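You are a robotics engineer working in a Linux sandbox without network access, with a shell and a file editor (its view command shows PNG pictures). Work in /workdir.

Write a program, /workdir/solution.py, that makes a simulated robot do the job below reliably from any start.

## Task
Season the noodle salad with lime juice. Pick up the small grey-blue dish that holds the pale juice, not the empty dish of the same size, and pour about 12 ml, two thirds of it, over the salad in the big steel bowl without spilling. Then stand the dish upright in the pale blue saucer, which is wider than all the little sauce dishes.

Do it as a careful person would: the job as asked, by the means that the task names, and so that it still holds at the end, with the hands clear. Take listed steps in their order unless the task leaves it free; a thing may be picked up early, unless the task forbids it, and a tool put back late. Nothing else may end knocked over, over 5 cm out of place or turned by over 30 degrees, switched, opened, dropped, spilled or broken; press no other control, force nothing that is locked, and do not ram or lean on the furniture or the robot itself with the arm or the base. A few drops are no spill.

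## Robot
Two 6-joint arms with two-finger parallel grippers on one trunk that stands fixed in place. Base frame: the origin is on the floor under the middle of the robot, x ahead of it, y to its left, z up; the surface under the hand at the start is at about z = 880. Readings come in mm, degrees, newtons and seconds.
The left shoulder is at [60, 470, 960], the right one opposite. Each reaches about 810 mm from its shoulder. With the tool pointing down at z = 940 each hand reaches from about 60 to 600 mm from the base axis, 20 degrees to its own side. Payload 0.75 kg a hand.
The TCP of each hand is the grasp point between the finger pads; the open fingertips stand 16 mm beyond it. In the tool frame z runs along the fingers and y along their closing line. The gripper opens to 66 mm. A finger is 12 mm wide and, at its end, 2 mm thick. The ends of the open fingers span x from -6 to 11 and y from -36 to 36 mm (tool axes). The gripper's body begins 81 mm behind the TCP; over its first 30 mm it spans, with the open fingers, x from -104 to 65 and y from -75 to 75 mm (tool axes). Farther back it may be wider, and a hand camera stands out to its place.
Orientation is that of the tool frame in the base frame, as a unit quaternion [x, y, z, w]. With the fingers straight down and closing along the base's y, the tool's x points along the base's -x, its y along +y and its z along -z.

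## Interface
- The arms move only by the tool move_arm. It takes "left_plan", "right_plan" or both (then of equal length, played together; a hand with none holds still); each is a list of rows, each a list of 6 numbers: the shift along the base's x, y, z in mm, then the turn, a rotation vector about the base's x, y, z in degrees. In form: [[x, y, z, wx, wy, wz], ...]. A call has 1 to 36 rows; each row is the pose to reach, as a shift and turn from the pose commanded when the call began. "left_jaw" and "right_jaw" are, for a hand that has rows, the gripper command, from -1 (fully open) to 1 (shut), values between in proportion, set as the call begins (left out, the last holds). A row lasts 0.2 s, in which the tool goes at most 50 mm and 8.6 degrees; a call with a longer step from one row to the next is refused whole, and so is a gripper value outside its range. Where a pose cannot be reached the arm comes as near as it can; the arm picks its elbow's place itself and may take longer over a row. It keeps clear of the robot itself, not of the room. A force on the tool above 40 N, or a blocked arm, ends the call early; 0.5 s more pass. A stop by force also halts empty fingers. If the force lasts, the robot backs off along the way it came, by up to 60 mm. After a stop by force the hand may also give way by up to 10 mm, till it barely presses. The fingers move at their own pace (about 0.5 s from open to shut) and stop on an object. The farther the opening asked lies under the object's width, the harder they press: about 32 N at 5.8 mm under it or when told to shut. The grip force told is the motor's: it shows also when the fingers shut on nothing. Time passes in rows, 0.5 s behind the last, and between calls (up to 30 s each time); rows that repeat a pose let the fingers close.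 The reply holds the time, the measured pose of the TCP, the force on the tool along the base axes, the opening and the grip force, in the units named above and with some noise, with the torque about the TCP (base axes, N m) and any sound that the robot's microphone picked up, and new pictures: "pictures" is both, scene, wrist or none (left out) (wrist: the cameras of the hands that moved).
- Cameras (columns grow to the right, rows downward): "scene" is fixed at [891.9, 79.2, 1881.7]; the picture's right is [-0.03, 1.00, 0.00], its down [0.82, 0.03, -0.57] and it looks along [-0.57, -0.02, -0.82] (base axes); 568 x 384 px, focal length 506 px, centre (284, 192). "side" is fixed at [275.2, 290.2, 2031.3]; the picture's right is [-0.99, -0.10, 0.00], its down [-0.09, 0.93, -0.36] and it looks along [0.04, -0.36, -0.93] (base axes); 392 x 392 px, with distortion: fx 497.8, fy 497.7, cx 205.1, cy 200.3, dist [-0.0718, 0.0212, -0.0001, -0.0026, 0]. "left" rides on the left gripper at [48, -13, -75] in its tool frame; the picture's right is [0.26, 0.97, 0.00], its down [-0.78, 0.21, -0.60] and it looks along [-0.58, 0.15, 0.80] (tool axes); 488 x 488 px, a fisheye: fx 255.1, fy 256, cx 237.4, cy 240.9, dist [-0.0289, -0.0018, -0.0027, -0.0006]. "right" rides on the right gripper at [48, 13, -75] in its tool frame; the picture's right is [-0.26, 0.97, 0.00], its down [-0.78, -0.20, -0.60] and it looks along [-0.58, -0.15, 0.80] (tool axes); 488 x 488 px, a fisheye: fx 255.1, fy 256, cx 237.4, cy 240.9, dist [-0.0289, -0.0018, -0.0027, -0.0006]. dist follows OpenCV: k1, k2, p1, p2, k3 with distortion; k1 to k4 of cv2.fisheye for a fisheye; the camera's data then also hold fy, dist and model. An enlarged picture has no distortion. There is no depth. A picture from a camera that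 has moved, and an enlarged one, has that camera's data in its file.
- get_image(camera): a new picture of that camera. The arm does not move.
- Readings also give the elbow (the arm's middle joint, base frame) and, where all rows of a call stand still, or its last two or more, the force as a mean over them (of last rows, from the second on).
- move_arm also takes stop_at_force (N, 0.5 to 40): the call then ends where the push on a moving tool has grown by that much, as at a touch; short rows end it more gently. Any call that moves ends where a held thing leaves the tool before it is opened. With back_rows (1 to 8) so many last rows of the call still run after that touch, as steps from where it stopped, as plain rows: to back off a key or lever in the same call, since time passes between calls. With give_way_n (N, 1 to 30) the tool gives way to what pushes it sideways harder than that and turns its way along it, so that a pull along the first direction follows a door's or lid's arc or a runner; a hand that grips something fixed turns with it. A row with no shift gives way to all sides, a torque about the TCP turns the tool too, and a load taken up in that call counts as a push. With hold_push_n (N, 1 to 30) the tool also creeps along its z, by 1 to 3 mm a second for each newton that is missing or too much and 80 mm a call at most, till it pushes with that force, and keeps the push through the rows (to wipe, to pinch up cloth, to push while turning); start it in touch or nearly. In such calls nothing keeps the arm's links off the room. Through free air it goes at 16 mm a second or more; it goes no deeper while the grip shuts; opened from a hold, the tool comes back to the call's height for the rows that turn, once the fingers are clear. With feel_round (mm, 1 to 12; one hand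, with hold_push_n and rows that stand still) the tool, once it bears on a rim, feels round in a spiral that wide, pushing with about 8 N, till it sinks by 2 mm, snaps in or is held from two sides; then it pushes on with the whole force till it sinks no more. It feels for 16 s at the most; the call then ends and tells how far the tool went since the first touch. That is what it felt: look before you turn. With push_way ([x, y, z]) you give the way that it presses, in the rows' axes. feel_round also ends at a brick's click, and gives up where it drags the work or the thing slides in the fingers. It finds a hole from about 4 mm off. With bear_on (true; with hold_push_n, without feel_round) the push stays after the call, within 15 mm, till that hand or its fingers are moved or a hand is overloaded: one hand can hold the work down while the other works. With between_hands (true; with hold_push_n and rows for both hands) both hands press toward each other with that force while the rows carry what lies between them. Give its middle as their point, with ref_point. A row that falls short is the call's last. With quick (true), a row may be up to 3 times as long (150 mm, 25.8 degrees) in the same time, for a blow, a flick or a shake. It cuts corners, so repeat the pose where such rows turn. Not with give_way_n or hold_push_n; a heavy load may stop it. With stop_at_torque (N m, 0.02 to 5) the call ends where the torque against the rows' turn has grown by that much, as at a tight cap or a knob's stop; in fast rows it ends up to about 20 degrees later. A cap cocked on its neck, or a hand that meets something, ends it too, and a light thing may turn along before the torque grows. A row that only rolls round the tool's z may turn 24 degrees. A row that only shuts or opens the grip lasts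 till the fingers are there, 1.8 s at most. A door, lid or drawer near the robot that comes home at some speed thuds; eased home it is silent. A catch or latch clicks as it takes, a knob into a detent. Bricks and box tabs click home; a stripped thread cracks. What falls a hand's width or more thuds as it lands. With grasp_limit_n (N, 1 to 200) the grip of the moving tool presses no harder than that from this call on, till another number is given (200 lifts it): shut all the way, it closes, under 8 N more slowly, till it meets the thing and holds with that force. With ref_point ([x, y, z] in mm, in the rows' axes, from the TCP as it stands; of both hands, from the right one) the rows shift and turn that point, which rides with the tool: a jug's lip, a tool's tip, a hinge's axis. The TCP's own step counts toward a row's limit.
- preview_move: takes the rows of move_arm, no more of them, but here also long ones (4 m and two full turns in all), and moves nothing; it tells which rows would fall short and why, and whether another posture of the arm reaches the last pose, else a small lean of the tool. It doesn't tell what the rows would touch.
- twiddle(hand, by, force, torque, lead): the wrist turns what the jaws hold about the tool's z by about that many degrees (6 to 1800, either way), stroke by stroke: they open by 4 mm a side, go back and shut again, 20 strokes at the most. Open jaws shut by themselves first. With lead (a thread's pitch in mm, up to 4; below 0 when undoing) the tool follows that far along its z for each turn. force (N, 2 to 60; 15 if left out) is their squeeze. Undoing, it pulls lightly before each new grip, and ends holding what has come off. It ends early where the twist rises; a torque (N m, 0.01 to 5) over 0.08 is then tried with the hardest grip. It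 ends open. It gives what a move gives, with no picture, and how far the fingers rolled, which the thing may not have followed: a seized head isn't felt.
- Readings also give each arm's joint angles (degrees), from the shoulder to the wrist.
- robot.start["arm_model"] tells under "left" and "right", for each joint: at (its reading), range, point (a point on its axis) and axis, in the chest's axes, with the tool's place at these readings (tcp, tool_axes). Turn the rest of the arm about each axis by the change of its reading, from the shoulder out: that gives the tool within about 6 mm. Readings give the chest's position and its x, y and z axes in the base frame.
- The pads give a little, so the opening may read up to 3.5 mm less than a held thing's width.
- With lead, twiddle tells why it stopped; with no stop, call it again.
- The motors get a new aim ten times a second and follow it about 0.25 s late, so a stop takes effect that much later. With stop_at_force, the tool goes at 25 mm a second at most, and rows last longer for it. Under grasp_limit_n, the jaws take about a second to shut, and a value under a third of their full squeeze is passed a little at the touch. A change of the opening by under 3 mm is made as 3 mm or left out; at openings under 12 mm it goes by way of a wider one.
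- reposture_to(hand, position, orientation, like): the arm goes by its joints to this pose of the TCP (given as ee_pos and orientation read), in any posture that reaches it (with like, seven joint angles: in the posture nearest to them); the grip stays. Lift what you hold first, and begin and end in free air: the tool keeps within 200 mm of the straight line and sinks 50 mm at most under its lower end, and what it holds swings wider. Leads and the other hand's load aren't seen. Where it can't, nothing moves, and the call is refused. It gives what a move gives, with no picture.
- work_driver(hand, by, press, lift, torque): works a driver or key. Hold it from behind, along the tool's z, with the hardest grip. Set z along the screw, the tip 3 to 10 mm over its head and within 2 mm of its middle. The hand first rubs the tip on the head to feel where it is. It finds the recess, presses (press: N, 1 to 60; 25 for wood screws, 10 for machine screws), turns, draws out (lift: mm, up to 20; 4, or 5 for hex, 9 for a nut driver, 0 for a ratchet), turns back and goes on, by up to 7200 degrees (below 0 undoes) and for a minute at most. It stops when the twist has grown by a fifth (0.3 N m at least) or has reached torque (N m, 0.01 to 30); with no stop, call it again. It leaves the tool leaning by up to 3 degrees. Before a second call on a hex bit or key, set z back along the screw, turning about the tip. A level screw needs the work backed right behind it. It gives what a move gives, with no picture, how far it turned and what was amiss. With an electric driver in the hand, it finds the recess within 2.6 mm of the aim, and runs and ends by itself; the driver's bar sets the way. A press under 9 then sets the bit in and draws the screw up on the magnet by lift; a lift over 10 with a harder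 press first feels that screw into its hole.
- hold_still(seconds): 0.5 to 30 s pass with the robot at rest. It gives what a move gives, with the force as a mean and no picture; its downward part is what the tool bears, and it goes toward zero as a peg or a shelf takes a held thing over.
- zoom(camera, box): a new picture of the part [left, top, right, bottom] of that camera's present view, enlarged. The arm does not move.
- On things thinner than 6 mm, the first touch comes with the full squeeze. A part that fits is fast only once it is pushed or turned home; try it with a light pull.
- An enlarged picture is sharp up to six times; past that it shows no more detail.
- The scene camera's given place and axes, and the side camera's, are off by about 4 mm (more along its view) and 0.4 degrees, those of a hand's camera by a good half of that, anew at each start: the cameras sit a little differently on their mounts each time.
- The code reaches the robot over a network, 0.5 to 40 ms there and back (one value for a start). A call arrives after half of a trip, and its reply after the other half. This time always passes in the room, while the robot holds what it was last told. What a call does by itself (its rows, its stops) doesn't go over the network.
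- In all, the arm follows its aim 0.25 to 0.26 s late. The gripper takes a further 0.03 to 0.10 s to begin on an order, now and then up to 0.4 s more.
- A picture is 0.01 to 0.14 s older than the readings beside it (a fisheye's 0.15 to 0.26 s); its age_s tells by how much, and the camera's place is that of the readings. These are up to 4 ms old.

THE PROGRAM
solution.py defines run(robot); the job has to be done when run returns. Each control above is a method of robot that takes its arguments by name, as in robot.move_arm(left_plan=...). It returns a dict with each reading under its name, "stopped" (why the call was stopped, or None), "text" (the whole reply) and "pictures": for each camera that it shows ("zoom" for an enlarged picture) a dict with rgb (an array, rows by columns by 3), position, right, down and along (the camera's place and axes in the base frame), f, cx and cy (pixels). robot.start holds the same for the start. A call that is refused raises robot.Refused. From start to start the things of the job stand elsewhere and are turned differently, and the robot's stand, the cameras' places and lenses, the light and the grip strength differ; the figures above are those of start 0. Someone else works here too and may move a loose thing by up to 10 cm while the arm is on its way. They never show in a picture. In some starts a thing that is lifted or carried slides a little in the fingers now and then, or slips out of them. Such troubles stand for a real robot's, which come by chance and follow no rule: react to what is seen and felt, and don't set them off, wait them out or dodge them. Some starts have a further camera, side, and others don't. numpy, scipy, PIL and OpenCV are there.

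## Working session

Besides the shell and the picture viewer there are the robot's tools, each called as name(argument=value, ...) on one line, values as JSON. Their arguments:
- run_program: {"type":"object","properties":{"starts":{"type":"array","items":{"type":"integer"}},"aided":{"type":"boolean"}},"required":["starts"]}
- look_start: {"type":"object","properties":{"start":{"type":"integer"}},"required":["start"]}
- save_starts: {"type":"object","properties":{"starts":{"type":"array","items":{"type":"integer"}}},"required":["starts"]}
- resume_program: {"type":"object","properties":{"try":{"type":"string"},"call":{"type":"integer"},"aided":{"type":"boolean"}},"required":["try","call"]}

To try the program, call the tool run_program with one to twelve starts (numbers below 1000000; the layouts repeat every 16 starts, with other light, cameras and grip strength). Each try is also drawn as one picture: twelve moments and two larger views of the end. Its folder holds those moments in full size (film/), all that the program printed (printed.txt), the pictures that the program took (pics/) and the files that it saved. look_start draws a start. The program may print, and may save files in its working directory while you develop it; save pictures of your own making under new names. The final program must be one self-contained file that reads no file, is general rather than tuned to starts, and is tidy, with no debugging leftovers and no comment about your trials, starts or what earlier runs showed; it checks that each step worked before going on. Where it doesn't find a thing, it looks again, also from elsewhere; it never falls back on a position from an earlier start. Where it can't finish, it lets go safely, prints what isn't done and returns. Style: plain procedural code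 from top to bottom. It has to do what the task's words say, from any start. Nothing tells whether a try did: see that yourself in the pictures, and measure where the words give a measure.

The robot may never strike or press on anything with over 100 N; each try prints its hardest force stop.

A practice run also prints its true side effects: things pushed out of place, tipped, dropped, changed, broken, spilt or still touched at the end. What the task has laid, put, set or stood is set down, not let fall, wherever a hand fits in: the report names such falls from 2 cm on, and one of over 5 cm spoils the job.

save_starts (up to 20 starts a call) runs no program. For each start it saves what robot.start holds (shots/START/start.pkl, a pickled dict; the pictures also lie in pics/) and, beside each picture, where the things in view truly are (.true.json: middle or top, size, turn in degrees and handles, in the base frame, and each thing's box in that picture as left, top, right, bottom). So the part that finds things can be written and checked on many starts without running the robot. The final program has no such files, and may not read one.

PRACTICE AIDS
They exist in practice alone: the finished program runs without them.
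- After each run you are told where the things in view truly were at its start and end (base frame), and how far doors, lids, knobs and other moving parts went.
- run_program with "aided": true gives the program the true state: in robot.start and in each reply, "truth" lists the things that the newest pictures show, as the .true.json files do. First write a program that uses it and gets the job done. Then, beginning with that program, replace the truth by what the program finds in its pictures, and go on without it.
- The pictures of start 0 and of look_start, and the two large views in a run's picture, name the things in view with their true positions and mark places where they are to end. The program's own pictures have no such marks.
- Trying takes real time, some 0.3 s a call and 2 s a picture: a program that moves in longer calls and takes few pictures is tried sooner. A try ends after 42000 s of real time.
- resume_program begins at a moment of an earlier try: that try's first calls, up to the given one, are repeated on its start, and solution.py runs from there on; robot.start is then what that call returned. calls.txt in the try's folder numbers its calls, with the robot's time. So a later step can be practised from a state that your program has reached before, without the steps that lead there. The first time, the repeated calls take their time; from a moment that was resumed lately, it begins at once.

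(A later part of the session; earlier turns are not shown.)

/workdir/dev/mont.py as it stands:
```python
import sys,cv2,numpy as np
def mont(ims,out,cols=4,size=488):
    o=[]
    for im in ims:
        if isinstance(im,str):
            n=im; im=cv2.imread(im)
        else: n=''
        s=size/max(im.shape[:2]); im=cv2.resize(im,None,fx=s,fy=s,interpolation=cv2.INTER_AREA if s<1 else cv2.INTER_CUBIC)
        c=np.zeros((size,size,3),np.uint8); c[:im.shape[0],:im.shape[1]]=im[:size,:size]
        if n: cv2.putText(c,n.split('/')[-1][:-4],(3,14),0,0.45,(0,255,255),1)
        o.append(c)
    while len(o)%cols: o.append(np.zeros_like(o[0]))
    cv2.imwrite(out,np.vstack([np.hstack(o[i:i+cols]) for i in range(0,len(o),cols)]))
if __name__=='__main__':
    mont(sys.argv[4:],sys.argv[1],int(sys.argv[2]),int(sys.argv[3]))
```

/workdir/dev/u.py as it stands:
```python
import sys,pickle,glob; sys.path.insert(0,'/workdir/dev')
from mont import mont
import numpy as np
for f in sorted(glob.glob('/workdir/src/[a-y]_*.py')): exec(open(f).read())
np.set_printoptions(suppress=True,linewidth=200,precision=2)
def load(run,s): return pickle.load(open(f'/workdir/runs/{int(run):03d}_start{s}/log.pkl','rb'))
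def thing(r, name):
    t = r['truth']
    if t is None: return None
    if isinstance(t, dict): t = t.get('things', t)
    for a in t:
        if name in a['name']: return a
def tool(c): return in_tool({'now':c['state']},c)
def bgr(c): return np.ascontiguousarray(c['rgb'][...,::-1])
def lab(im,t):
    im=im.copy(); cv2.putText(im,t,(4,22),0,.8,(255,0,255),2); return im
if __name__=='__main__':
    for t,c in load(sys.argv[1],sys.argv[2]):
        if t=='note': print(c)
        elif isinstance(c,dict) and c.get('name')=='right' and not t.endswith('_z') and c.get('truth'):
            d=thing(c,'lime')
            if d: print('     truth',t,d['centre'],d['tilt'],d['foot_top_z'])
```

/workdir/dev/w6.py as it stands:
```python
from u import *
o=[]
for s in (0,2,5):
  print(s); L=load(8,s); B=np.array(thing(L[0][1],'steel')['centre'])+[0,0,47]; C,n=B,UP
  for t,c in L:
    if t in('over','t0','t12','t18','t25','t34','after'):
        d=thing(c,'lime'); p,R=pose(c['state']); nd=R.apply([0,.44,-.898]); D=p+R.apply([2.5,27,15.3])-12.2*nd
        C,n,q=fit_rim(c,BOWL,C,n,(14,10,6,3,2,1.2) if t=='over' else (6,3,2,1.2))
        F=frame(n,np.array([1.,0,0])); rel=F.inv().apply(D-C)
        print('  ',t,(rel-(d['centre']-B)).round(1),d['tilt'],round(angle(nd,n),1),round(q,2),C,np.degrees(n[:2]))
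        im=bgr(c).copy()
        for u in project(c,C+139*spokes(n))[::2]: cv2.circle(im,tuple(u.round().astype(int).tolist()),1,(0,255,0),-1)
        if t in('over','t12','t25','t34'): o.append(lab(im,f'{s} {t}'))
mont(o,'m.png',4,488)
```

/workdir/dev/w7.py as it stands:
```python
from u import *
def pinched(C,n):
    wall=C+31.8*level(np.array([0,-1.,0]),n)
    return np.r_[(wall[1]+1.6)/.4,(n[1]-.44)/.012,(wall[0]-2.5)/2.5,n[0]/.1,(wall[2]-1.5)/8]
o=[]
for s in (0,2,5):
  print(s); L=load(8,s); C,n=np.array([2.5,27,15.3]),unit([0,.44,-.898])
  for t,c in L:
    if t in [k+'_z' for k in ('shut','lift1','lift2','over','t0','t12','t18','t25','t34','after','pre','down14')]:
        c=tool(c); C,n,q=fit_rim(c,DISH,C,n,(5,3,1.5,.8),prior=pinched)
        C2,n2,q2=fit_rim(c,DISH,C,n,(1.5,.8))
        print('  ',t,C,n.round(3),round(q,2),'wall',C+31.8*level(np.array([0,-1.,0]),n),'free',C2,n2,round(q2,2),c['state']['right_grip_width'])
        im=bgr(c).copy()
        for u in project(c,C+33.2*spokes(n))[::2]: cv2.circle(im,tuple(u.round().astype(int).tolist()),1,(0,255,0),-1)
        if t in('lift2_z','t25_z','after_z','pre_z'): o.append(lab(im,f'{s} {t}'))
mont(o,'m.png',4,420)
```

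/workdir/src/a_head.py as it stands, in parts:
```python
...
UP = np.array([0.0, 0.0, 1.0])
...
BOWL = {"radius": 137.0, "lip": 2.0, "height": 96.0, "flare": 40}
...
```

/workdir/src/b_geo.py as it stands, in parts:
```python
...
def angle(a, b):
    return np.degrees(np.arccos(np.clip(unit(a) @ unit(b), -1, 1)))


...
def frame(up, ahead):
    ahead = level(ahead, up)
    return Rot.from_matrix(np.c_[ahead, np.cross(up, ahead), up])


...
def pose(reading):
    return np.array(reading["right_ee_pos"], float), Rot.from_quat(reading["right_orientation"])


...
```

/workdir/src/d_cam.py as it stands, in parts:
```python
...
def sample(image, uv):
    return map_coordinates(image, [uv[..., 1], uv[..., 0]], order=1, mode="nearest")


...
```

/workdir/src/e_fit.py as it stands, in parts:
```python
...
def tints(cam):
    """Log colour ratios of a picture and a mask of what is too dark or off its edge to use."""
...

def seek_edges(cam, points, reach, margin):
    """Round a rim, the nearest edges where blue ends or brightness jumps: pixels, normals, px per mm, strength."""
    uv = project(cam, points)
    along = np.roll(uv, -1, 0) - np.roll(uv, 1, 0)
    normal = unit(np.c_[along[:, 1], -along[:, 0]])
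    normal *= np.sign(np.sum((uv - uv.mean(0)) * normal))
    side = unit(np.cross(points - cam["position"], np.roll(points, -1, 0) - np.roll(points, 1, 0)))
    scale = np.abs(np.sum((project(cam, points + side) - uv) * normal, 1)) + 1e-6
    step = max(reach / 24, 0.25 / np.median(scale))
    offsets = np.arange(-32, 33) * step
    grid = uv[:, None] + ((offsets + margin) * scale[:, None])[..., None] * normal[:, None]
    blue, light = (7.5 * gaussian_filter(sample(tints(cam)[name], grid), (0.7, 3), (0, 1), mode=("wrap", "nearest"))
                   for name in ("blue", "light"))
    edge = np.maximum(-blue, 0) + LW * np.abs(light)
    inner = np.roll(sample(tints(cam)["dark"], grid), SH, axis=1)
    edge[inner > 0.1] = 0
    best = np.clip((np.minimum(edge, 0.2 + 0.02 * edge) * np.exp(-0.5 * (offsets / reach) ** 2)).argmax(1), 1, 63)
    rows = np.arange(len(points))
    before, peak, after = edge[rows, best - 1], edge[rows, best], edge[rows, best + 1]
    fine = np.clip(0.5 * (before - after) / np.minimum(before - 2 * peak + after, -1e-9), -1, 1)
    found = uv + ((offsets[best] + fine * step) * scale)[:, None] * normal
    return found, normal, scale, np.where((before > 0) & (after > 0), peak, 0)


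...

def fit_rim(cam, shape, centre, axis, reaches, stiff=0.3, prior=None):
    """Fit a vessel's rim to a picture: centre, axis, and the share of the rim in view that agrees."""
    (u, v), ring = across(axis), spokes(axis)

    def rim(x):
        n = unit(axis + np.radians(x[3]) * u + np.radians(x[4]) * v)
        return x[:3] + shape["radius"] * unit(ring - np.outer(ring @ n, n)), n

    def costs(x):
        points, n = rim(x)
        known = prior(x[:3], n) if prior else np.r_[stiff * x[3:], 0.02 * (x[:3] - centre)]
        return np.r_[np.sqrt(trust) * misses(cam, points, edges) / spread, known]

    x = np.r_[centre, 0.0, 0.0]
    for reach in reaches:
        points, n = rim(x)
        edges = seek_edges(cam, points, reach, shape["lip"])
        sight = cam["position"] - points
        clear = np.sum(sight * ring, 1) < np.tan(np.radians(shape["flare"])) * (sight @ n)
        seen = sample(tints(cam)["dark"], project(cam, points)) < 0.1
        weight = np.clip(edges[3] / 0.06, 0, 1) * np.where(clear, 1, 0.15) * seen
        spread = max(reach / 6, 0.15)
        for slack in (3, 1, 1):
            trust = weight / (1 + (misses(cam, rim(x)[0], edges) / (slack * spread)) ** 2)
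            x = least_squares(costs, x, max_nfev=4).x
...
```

```bash
cd /workdir/dev && cat > x1.py <<'EOF'
from u import *
import u
for LW_,SH_ in ((0.4,0),(0.4,4),(0.4,8),(0.6,0),(0.6,6),(1,0),(1,6)):
  u.LW,u.SH=LW_,SH_
  print('LW',LW_,'SH',SH_)
  for s in (0,2,5):
    L=load(8,s); B=np.array(thing(L[0][1],'steel')['centre'])+[0,0,47]; C,n=B,UP; out=[]
    for t,c in L:
      if t in('over','t0','t12','t18','t25','t34','after'):
        d=thing(c,'lime'); p,R=pose(c['state']); nd=R.apply([0,.44,-.898]); D=p+R.apply([2.5,27,15.3])-12.2*nd
        C,n,q=fit_rim(c,BOWL,C,n,(14,10,6,3,2,1.2) if t=='over' else (6,3,2,1.2))
        F=frame(n,np.array([1.,0,0])); rel=F.inv().apply(D-C)
        out.append(f"{(rel-(d['centre']-B))[2]:5.1f}/{angle(nd,n)-d['tilt']:4.1f}/{q:.2f}")
    print('  ',s,' '.join(out))
EOF
time python3 x1.py; cat w12.py; cat w10.py
```

```text
LW 0.4 SH 0
   0  -1.8/-2.1/0.78  -2.6/-1.6/0.67  -1.6/ 0.6/0.53  -1.8/ 1.0/0.62  -1.6/ 0.6/0.58  -4.9/-1.7/0.65  -2.2/-4.8/0.41   5.4/-2.7/0.80
   2   0.5/ 2.4/0.58   0.9/ 1.9/0.66   0.3/-0.2/0.57  -0.8/-0.8/0.58  -7.1/-1.7/0.59  -7.2/-2.3/0.51 -14.2/ 7.3/0.61 -17.3/ 9.0/0.46
   5  -5.2/ 3.2/0.49  -0.3/ 4.6/0.44   0.2/ 1.5/0.80   2.3/ 1.9/0.64   1.3/ 1.6/0.67   4.1/ 1.3/0.62  -4.5/ 5.7/0.33  -4.4/ 2.0/0.62
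LW 0.4 SH 4
   0  -1.9/-2.1/0.78  -2.6/-1.8/0.68  -1.2/ 0.4/0.50  -1.7/ 0.9/0.63  -1.0/ 0.5/0.58  -4.6/-1.5/0.68  -2.1/-4.6/0.40   5.7/-2.6/0.72
   2   0.2/ 2.5/0.53   0.8/ 1.9/0.65   0.3/-0.2/0.55  -1.2/-0.9/0.75  -4.8/-0.9/0.53  -6.3/-2.0/0.56 -13.9/ 6.1/0.40 -19.4/ 9.1/0.45
   5  -7.5/ 3.7/0.49  -7.1/ 5.3/0.22  -4.2/ 3.5/0.73  -4.4/ 3.0/0.60  -3.8/ 2.4/0.73  -4.4/ 2.7/0.64  -2.6/ 9.3/0.31  -1.2/ 8.5/0.53
LW 0.4 SH 8
   0  -2.1/-2.3/0.74  -0.2/-0.0/0.83   0.0/-0.5/0.59   0.2/ 0.3/0.70  -0.7/ 0.3/0.69  -4.3/-1.3/0.83  -1.5/-4.8/0.52   6.6/-1.3/0.57
   2  -0.0/ 2.5/0.58   1.7/ 0.2/0.77   0.1/-0.5/0.73   0.4/-0.6/0.72   0.1/-0.1/0.66  -2.1/-0.8/0.59  -6.4/ 3.2/0.42 -16.9/ 7.7/0.54
   5  -5.8/ 2.9/0.53  -6.6/ 4.8/0.31  -2.9/ 2.5/0.67  -1.4/ 2.5/0.62  -1.6/ 1.7/0.71  -2.8/ 1.9/0.60  -9.0/ 6.8/0.31  -6.9/ 4.7/0.64
LW 0.6 SH 0
   0  -1.6/-1.9/0.77  -4.3/-2.1/0.61  -5.5/-1.1/0.49  -2.5/ 0.6/0.61  -5.4/-0.9/0.56  -5.5/-1.9/0.68  -1.7/-3.7/0.52   5.7/-2.7/0.82
   2   0.6/ 2.4/0.62   1.0/ 1.9/0.66   0.6/-0.2/0.58  -1.0/-0.9/0.59  -6.4/-1.5/0.61  -6.4/-2.0/0.46 -14.8/ 7.1/0.54 -22.5/ 9.5/0.39
   5 -12.3/ 6.7/0.40  -7.6/11.5/0.42  -5.3/ 9.1/0.64  -8.7/ 7.2/0.60 -10.5/ 5.0/0.60  -9.3/ 3.9/0.49  -3.3/ 9.5/0.31  22.2/ 4.8/0.18
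LW 0.6 SH 6
   0  -2.1/-2.3/0.74  -2.9/-2.2/0.76  -0.4/-0.3/0.63   0.1/ 0.5/0.60  -0.7/ 0.7/0.62  -4.8/-1.5/0.75   0.5/-3.8/0.54   7.2/-1.6/0.75
   2  -1.4/ 3.0/0.60   0.8/ 1.9/0.72   0.4/-0.2/0.56  -0.3/-0.6/0.57  -3.8/-0.7/0.68  -7.9/-2.4/0.67 -16.4/ 5.1/0.40 -23.2/ 9.5/0.42
   5  -5.3/ 6.5/0.58  -7.3/10.4/0.33 -10.9/ 6.6/0.69  -4.2/ 5.7/0.73  -5.0/ 4.3/0.62  -4.4/ 3.2/0.53  -5.1/13.8/0.22 -15.2/16.8/0.42
LW 1 SH 0
   0  -1.5/-1.9/0.81  -4.4/-2.7/0.74  -6.3/-1.9/0.67  -6.5/-1.1/0.60  -7.4/-0.8/0.69  -6.5/-1.9/0.68   0.1/-3.9/0.52   7.3/-1.8/0.74
   2   0.8/ 2.4/0.72   0.9/ 1.9/0.62   0.8/-0.1/0.56  -2.6/-1.4/0.70  -0.1/-1.3/0.62   4.6/ 0.7/0.67   4.9/ 3.0/0.51   4.5/-0.4/0.69
   5  -2.2/ 5.7/0.56  -1.4/ 5.5/0.47   1.8/ 4.4/0.64  -0.0/ 2.9/0.71  -2.0/ 1.1/0.62  -1.0/ 1.2/0.67 -23.2/10.7/0.64 -26.2/11.4/0.67
LW 1 SH 6
   0  -1.5/-1.9/0.82  -4.5/-2.8/0.83  -6.7/-1.2/0.57  -7.6/-0.1/0.68 -10.9/ 0.5/0.64 -18.0/-0.4/0.63  -9.8/-0.3/0.50   3.1/-2.3/0.72
   2  -0.8/ 2.8/0.68   0.8/ 2.0/0.63   0.6/-0.3/0.67  -0.3/-0.8/0.78   0.9/-1.0/0.64   0.9/-1.3/0.61   1.7/ 0.5/0.69   1.4/ 0.0/0.54
   5  -3.1/ 6.0/0.60  -6.7/ 8.1/0.40  -5.2/ 7.6/0.71  -6.4/ 7.6/0.60  -6.8/ 6.2/0.53  -9.4/ 4.5/0.58 -13.3/11.8/0.36 -24.4/13.3/0.36
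from u import *
import u as U
exec(open('w7.py').read().split('o=[]')[0].split('\n',1)[1])
def pinched(C,n):
    wall=C+31.8*level(np.array([0,-1.,0]),n)
    return np.r_[(wall[1]+1.5)/.2,(n[1]-.44)/.005,(wall[0]-2.5)/.5,n[0]/.015,(wall[2]-1.5)/8]
LL={s:load(8,s) for s in (0,2,5)}
for U.LW,U.SH in ((0,0),(.2,0),(.4,0),(.8,0)):
  print(U.LW,U.SH)
  for s in (0,2,5):
    L=LL[s]; C,n=np.array([2.5,27,15.3]),unit([0,.44,-.898]); zs=[]; qs=[];ns=[]
    for t,c in L:
      if t in [k+'_z' for k in ('shut','lift1','lift2','over','t0','t12','t18','t22','t25','t28','t31','t34','after','pre','down14')]:
        c=tool(c); C,n,q=fit_rim(c,DISH,C,n,(5,3,1.5,.8),prior=pinched); zs.append(C[2]); qs.append(q); ns.append(np.degrees(n[0]))
    print('  z',np.round(zs,1)); print('  n',np.round(ns,1)); print('  q',np.round(qs,2))
from u import *
import u as U
U.INSIDE_RADIUS=INSIDE_RADIUS=[0,19,21.2,23.1,26.7,30.2]; U.INSIDE_DEPTH=[19.6,19.4,18.4,15.4,7.7,0]
exec(open('w7.py').read().split('o=[]')[0].split('\n',1)[1])
def skewed(c,E):
    p,R=pose(c['state']); d=dict(c); d['position']=p+E.apply(c['position']-p)
    for k in('right','down','along'): d[k]=E.apply(c[k])
    return d,p,E*R
def righting(n): return turn(np.cross(n,UP),angle(n,UP))
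for s in (0,2):
  print(s); L=load(8,s); B=np.array(thing(L[0][1],'steel')['centre'])+[0,0,47]; C,n=B,UP; Ct,nt=np.array([2.5,27,15.3]),unit([0,.44,-.898])
  for t,c in L:
    if t=='near_z':
        D,m,q=fit_rim(c,DISH,np.array([336.1,-214.3,896.5] if s==0 else [403,-141,917.5]),UP,(6,3,1.5,.8)); E=righting(m); d,p,R=skewed(c,E)
        print('  near',np.round(measure_juice(d,p+E.apply(D-p),UP),2))
    if t in('over','t0','t12','t18','t22','t25','t28','t31','t34','after'):
        C,n,q=fit_rim(c,BOWL,C,n,(14,10,6,3,2,1.2) if t=='over' else (6,3,2,1.2)); last=t; tr=thing(c,'lime')['tilt']
    if t in [k+'_z' for k in ('over','t0','t12','t18','t22','t25','t28','t31','t34','after')]:
        Ct,nt,q=fit_rim(tool(c),DISH,Ct,nt,(5,3,1.5,.8),prior=pinched)
        d,p,R=skewed(c,righting(n)); t0=__import__('time').time()
        print('  ',t,tr,round(angle(R.apply(nt),UP),1),np.round(measure_juice(d,p+R.apply(Ct),R.apply(nt)),2),round(__import__('time').time()-t0,2))
real	0m9.622s
user	0m9.526s
sys	0m0.288s
```

View /workdir/start0/pics/000_right.png

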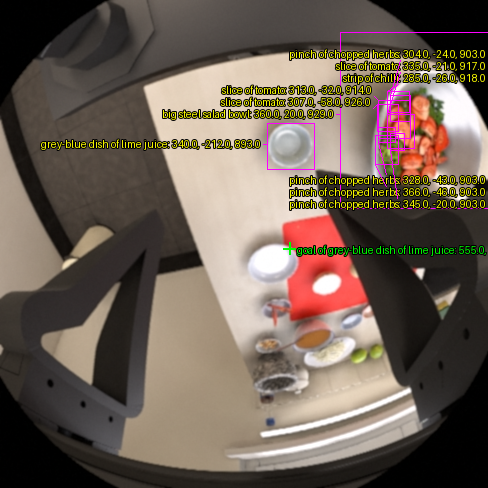

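View /workdir/start0/pics/000_scene.png

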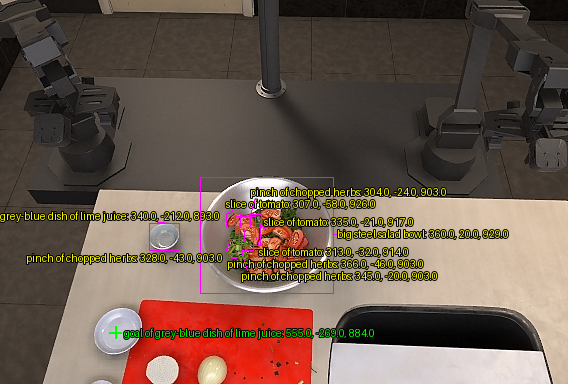

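```bash
cd /workdir/dev && sed -i 's/^o=\[\]/import u as U; U.LW,U.SH=.4,8\no=[]/' w6.py && python3 w6.py >/dev/null; git -C /workdir log 2>/dev/null | head -3; grep -n "edge = " -B6 -A6 /workdir/solution.py | head -40
```

```text
(no output)
```

View /workdir/dev/m.png

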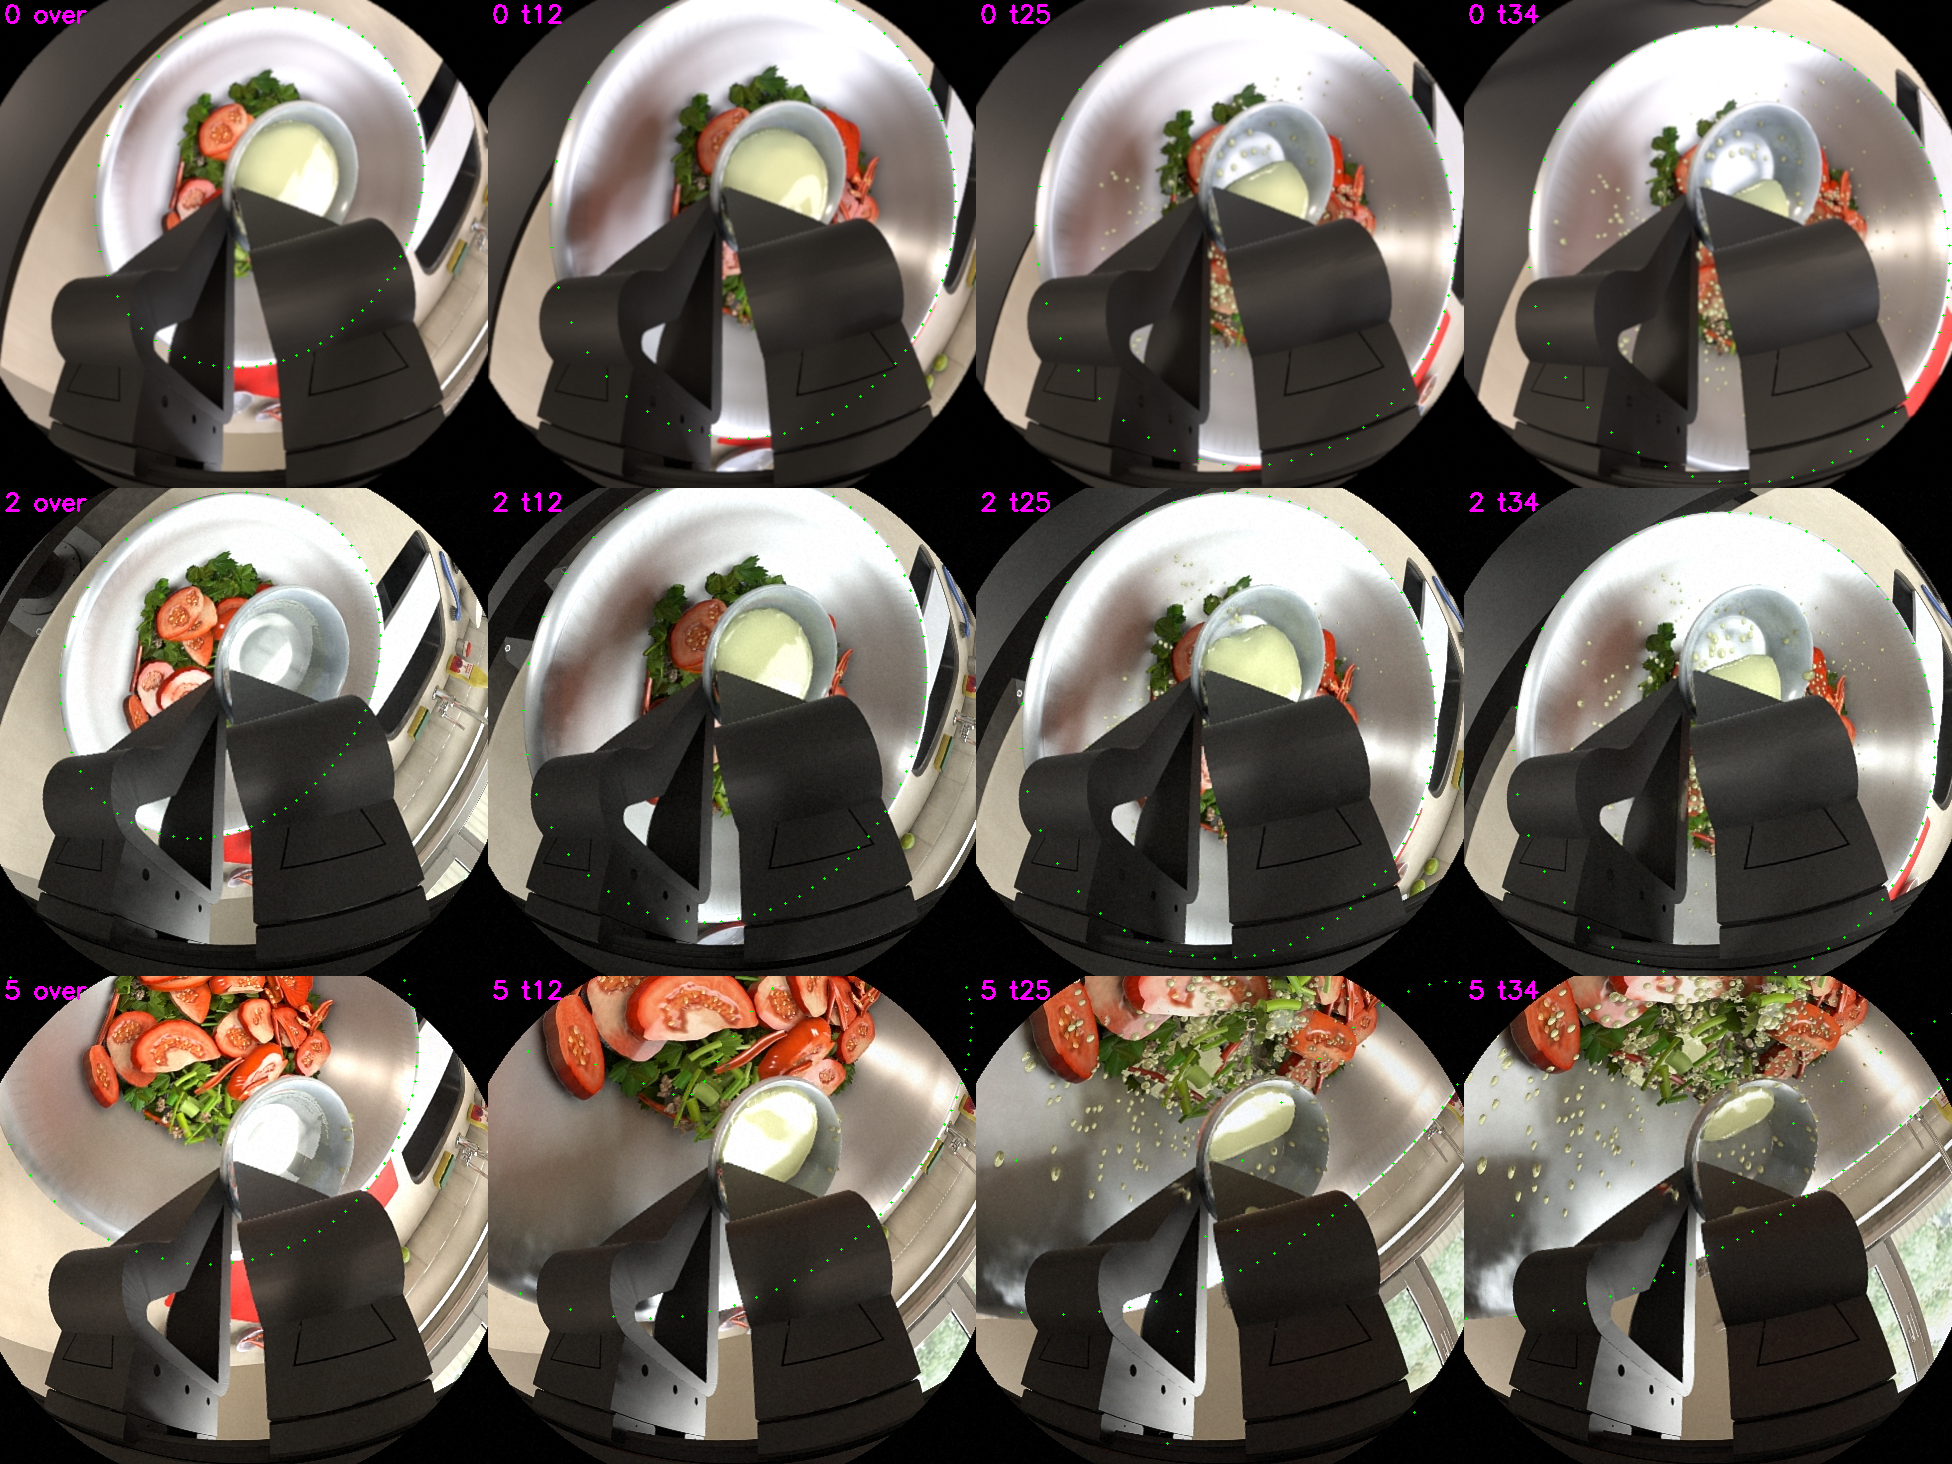

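```bash
cd /workdir && ls runs/008_start0 runs/009_start5; grep -n "def seek_edges" -A26 solution.py; grep -n "def seek_edges" -A26 dev/fit.py | head -5
```

```text
runs/008_start0:
calls.txt
film
film.png
log.pkl
pics
printed.txt
solution.py

runs/009_start5:
calls.txt
film
film.png
log.pkl
pics
printed.txt
solution.py
299:def seek_edges(cam, points, tint, reach, margin=0.0):
300-    """Along a closed curve, the nearest place where a tint falls outward: pixels, normals, px per mm, strength."""
301-    uv = project(cam, points)
302-    along = np.roll(uv, -1, 0) - np.roll(uv, 1, 0)
303-    normal = unit(np.c_[along[:, 1], -along[:, 0]])
304-    normal *= np.sign(np.sum((uv - uv.mean(0)) * normal))
305-    side = unit(np.cross(points - cam["position"], np.roll(points, -1, 0) - np.roll(points, 1, 0)))
306-    scale = np.abs(np.sum((project(cam, points + side) - uv) * normal, 1))
307-    step = max(reach / 24, 0.25 / np.median(scale))
308-    offsets = np.arange(-32, 33) * step
309-    grid = uv[:, None] + ((offsets + margin) * scale[:, None])[..., None] * normal[:, None]
310-    profile = gaussian_filter1d(sample(tints(cam)[tint], grid), 1.0, axis=0, mode="wrap")
311-    fall = -gaussian_filter1d(profile, 3, axis=1, order=1) * 7.5
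312-    fall[sample(tints(cam)["dark"], grid) > 0.1] = 0
313-    best = np.clip((np.minimum(fall, 0.2 + 0.02 * fall) * np.exp(-0.5 * (offsets / reach) ** 2)).argmax(1), 1, 63)
314-    rows = np.arange(len(points))
315-    before, peak, after = fall[rows, best - 1], fall[rows, best], fall[rows, best + 1]
316-    fine = np.clip(0.5 * (before - after) / np.minimum(before - 2 * peak + after, -1e-9), -1, 1)
317-    found = uv + ((offsets[best] + fine * step) * scale)[:, None] * normal
318-    return found, normal, scale, np.where((before > 0) & (after > 0), peak, 0)
319-
320-
321-def misses(cam, points, edges):
322-    found, normal, scale, _ = edges
323-    return np.sum((project(cam, points) - found) * normal, 1) / scale
324-
325-
36:def seek_edges(cam, points, tint, reach, margin=0.0):
37-    """Along a closed curve, the nearest place where a tint falls outward: pixels, normals, px per mm, strength."""
38-    uv = project(cam, points)
39-    along = np.roll(uv, -1, 0) - np.roll(uv, 1, 0)
40-    normal = unit(np.c_[along[:, 1], -along[:, 0]])
```

```bash
cd /workdir/dev && cat > x1.py <<'EOF'
from u import *
import u
LL={s:load(8,s) for s in (0,2)}
for LW_,SH_ in ((0,0),(0,8),(0.1,0),(0.1,8),(0.2,8),(0.2,12)):
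  u.LW,u.SH=LW_,SH_
  print('LW',LW_,'SH',SH_)
  for s in (0,2):
    L=LL[s]; B=np.array(thing(L[0][1],'steel')['centre'])+[0,0,47]; C,n=B,UP; out=[]
    for t,c in L:
      if t in('over','t0','t12','t18','t22','t25','t28','t31','t34','after'):
        d=thing(c,'lime'); p,R=pose(c['state']); nd=R.apply([0,.44,-.898]); D=p+R.apply([2.5,27,15.3 if s==2 else 17.5])-12.2*nd
        C,n,q=fit_rim(c,BOWL,C,n,(14,10,6,3,2,1.2) if t=='over' else (6,3,2,1.2))
        F=frame(n,np.array([1.,0,0])); rel=F.inv().apply(D-C)
        out.append(f"{(rel-(d['centre']-B))[2]:5.1f}/{angle(nd,n)-d['tilt']:4.1f}/{q:.2f}")
    print('  ',s,' '.join(out))
EOF
time python3 x1.py
```

```text
LW 0 SH 0
   0  -1.7/ 0.4/0.75  -2.6/-0.2/0.47  -2.5/-1.1/0.50  -2.3/-0.2/0.48  -1.7/ 0.3/0.49  -2.4/-0.0/0.55  -1.3/ 0.1/0.55  -2.1/ 0.4/0.58  -2.2/ 0.1/0.61   2.3/-1.6/0.36   4.8/-0.8/0.73
   2   1.8/-0.1/0.75   1.9/-0.3/0.60   1.0/-0.1/0.52   2.3/ 0.5/0.50   1.0/-0.3/0.40   1.0/-0.3/0.43   0.4/-0.1/0.42   0.4/ 0.1/0.43   0.6/ 0.2/0.42  -3.5/ 2.8/0.51  -3.3/ 1.5/0.66
LW 0 SH 8
   0  -1.7/ 0.4/0.75  -2.6/-0.2/0.60  -2.6/-0.9/0.63  -2.3/-0.2/0.65  -1.6/ 0.2/0.69  -2.4/-0.1/0.71  -1.4/-0.1/0.72  -1.9/ 0.3/0.72  -2.3/-0.0/0.72   2.5/-1.4/0.57   4.8/-0.8/0.75
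   2   1.9/-0.2/0.81   1.9/-0.2/0.73   0.8/ 0.2/0.67   1.6/ 0.6/0.60   2.7/ 0.3/0.48   2.6/ 0.2/0.54   1.2/ 0.1/0.54   1.1/ 0.4/0.56   0.5/ 0.2/0.57  -4.0/ 2.6/0.56  -3.3/ 1.4/0.68
LW 0.1 SH 0
   0  -2.0/ 0.0/0.74  -2.5/-0.2/0.45  -2.3/-1.1/0.49  -2.1/-0.1/0.47  -1.6/ 0.4/0.49  -2.4/ 0.0/0.56  -1.2/ 0.1/0.54  -2.0/ 0.3/0.58  -2.4/-0.0/0.57  -2.8/-4.7/0.36   4.2/-1.5/0.75
   2   1.9/-0.2/0.76   0.4/ 2.1/0.52  -0.5/-0.5/0.43 -12.9/-1.0/0.47  -9.7/-1.8/0.38  -8.5/-2.0/0.44  -6.7/-1.8/0.39  -3.8/-1.3/0.42  -0.8/-0.3/0.43  -3.1/ 1.9/0.48   1.0/-0.4/0.68
LW 0.1 SH 8
   0  -1.5/ 0.4/0.77  -2.4/-0.1/0.66  -2.3/-0.6/0.70  -2.0/-0.0/0.64  -1.4/ 0.3/0.72  -2.3/-0.0/0.71  -1.4/-0.1/0.69  -2.1/ 0.1/0.73  -2.4/-0.2/0.75  -3.7/-4.1/0.32   4.9/-1.0/0.82
   2   1.9/-0.2/0.81   2.0/-0.1/0.74   1.0/ 0.2/0.73   1.5/ 0.7/0.64   2.7/ 0.2/0.51   3.3/ 0.4/0.61   1.1/ 0.1/0.57   1.3/ 0.5/0.62   0.6/ 0.2/0.63  -2.7/ 1.7/0.56   1.2/-0.6/0.71
LW 0.2 SH 8
   0  -4.1/-2.1/0.73  -4.8/-2.2/0.68  -2.2/-0.6/0.68  -1.9/ 0.0/0.62  -1.3/ 0.3/0.70  -2.2/-0.0/0.71  -1.4/-0.1/0.69  -3.3/-0.5/0.76  -3.6/-0.7/0.77  -4.9/-5.0/0.39   3.1/-2.5/0.79
   2   1.3/ 0.9/0.78   0.6/ 2.0/0.72   0.0/-0.4/0.65   0.1/-0.4/0.57   2.0/ 0.0/0.57   3.3/ 0.4/0.61   1.5/ 0.2/0.64   0.8/ 0.2/0.64   0.7/ 0.2/0.70  -1.9/ 1.7/0.69  -6.9/ 3.9/0.63
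LW 0.2 SH 12
   0  -1.3/ 0.6/0.77  -2.4/-0.0/0.77  -1.8/-0.1/0.72  -1.6/ 0.2/0.64  -1.2/ 0.4/0.71  -2.1/ 0.0/0.74  -1.3/-0.1/0.73  -3.3/-0.5/0.78  -3.5/-0.7/0.84  -4.8/-5.0/0.41   2.8/-1.2/0.44
   2   2.0/-0.2/0.81   2.1/-0.2/0.78   1.2/ 0.3/0.81   1.5/ 0.8/0.82   3.4/ 0.3/0.75   3.8/ 0.6/0.81   1.9/ 0.3/0.82   1.7/ 0.5/0.80   0.8/ 0.3/0.81  -2.0/ 1.7/0.69  -6.9/ 3.9/0.63
real	0m6.251s
user	0m6.208s
sys	0m0.236s
```

```bash
cd /workdir && python3 - <<'EOF'
import re
s=open('src/e_fit.py').read()
s=s.replace("def seek_edges(cam, points, reach, margin):","def seek_edges(cam, points, reach, margin, shine):")
s=s.replace("""    edge = np.maximum(-blue, 0) + LW * np.abs(light)
    inner = np.roll(sample(tints(cam)["dark"], grid), SH, axis=1)
    edge[inner > 0.1] = 0
""","""    edge = np.maximum(-blue, 0) + shine * np.abs(light)
    edge[sample(tints(cam)["dark"], grid) > 0.1] = 0
""")
s=s.replace("def fit_rim(cam, shape, centre, axis, reaches, stiff=0.3, prior=None):","def fit_rim(cam, shape, centre, axis, reaches, stiff=0.3, prior=None, shine=0.0):")
s=s.replace('edges = seek_edges(cam, points, reach, shape["lip"])','edges = seek_edges(cam, points, reach, shape["lip"], shine)')
open('src/e_fit.py','w').write(s)
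EOF
cd dev && cat > x2.py <<'EOF'
from u import *
import json
o=[]
for s in range(20):
    st=pickle.load(open(f'/workdir/shots/{s}/start.pkl','rb'))
    o.append(lab(bgr(st['pictures']['scene']),str(s)))
print(st['pictures'].keys(), st['pictures']['scene'].keys())
rows=[np.hstack([cv2.resize(x,(426,288)) for x in o[i:i+4]]) for i in range(0,20,4)]
cv2.imwrite('m.png',np.vstack(rows))
EOF
python3 x2.py; python3 -c "
import json
for t in json.load(open('/workdir/shots/0/pics/000_right.true.json'))['things']: 
    if not any(k in t['name'] for k in ('tomato','herb','chilli strip','strip')): print(t['name'],t.get('centre'),t.get('size'))
"; ls /workdir/shots/0/pics
```

```text
dict_keys(['scene', 'right', 'left', 'side']) dict_keys(['position', 'right', 'down', 'along', 'f', 'cx', 'cy', 'age_s', 'rgb'])
grey-blue dish of lime juice [340.0, -212.0, 893.0] [66.0, 66.0, 27.0]
big steel salad bowl [360.0, 20.0, 929.0] [278.0, 278.0, 98.0]
saucer None [53.0, 53.0]
crumb of minced pork [372.0, -62.0, 914.0] [10.0, 9.0, 6.0]
crumb of minced pork [361.0, -57.0, 911.0] [10.0, 9.0, 5.0]
crumb of minced pork [352.0, -54.0, 910.0] [10.0, 7.0, 6.0]
crumb of minced pork [382.0, -43.0, 911.0] [9.0, 10.0, 6.0]
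000_left.json
000_left.png
000_left.true.json
000_right.json
000_right.png
000_right.true.json
000_scene.json
000_scene.png
000_scene.true.json
000_side.json
000_side.png
000_side.true.json
```

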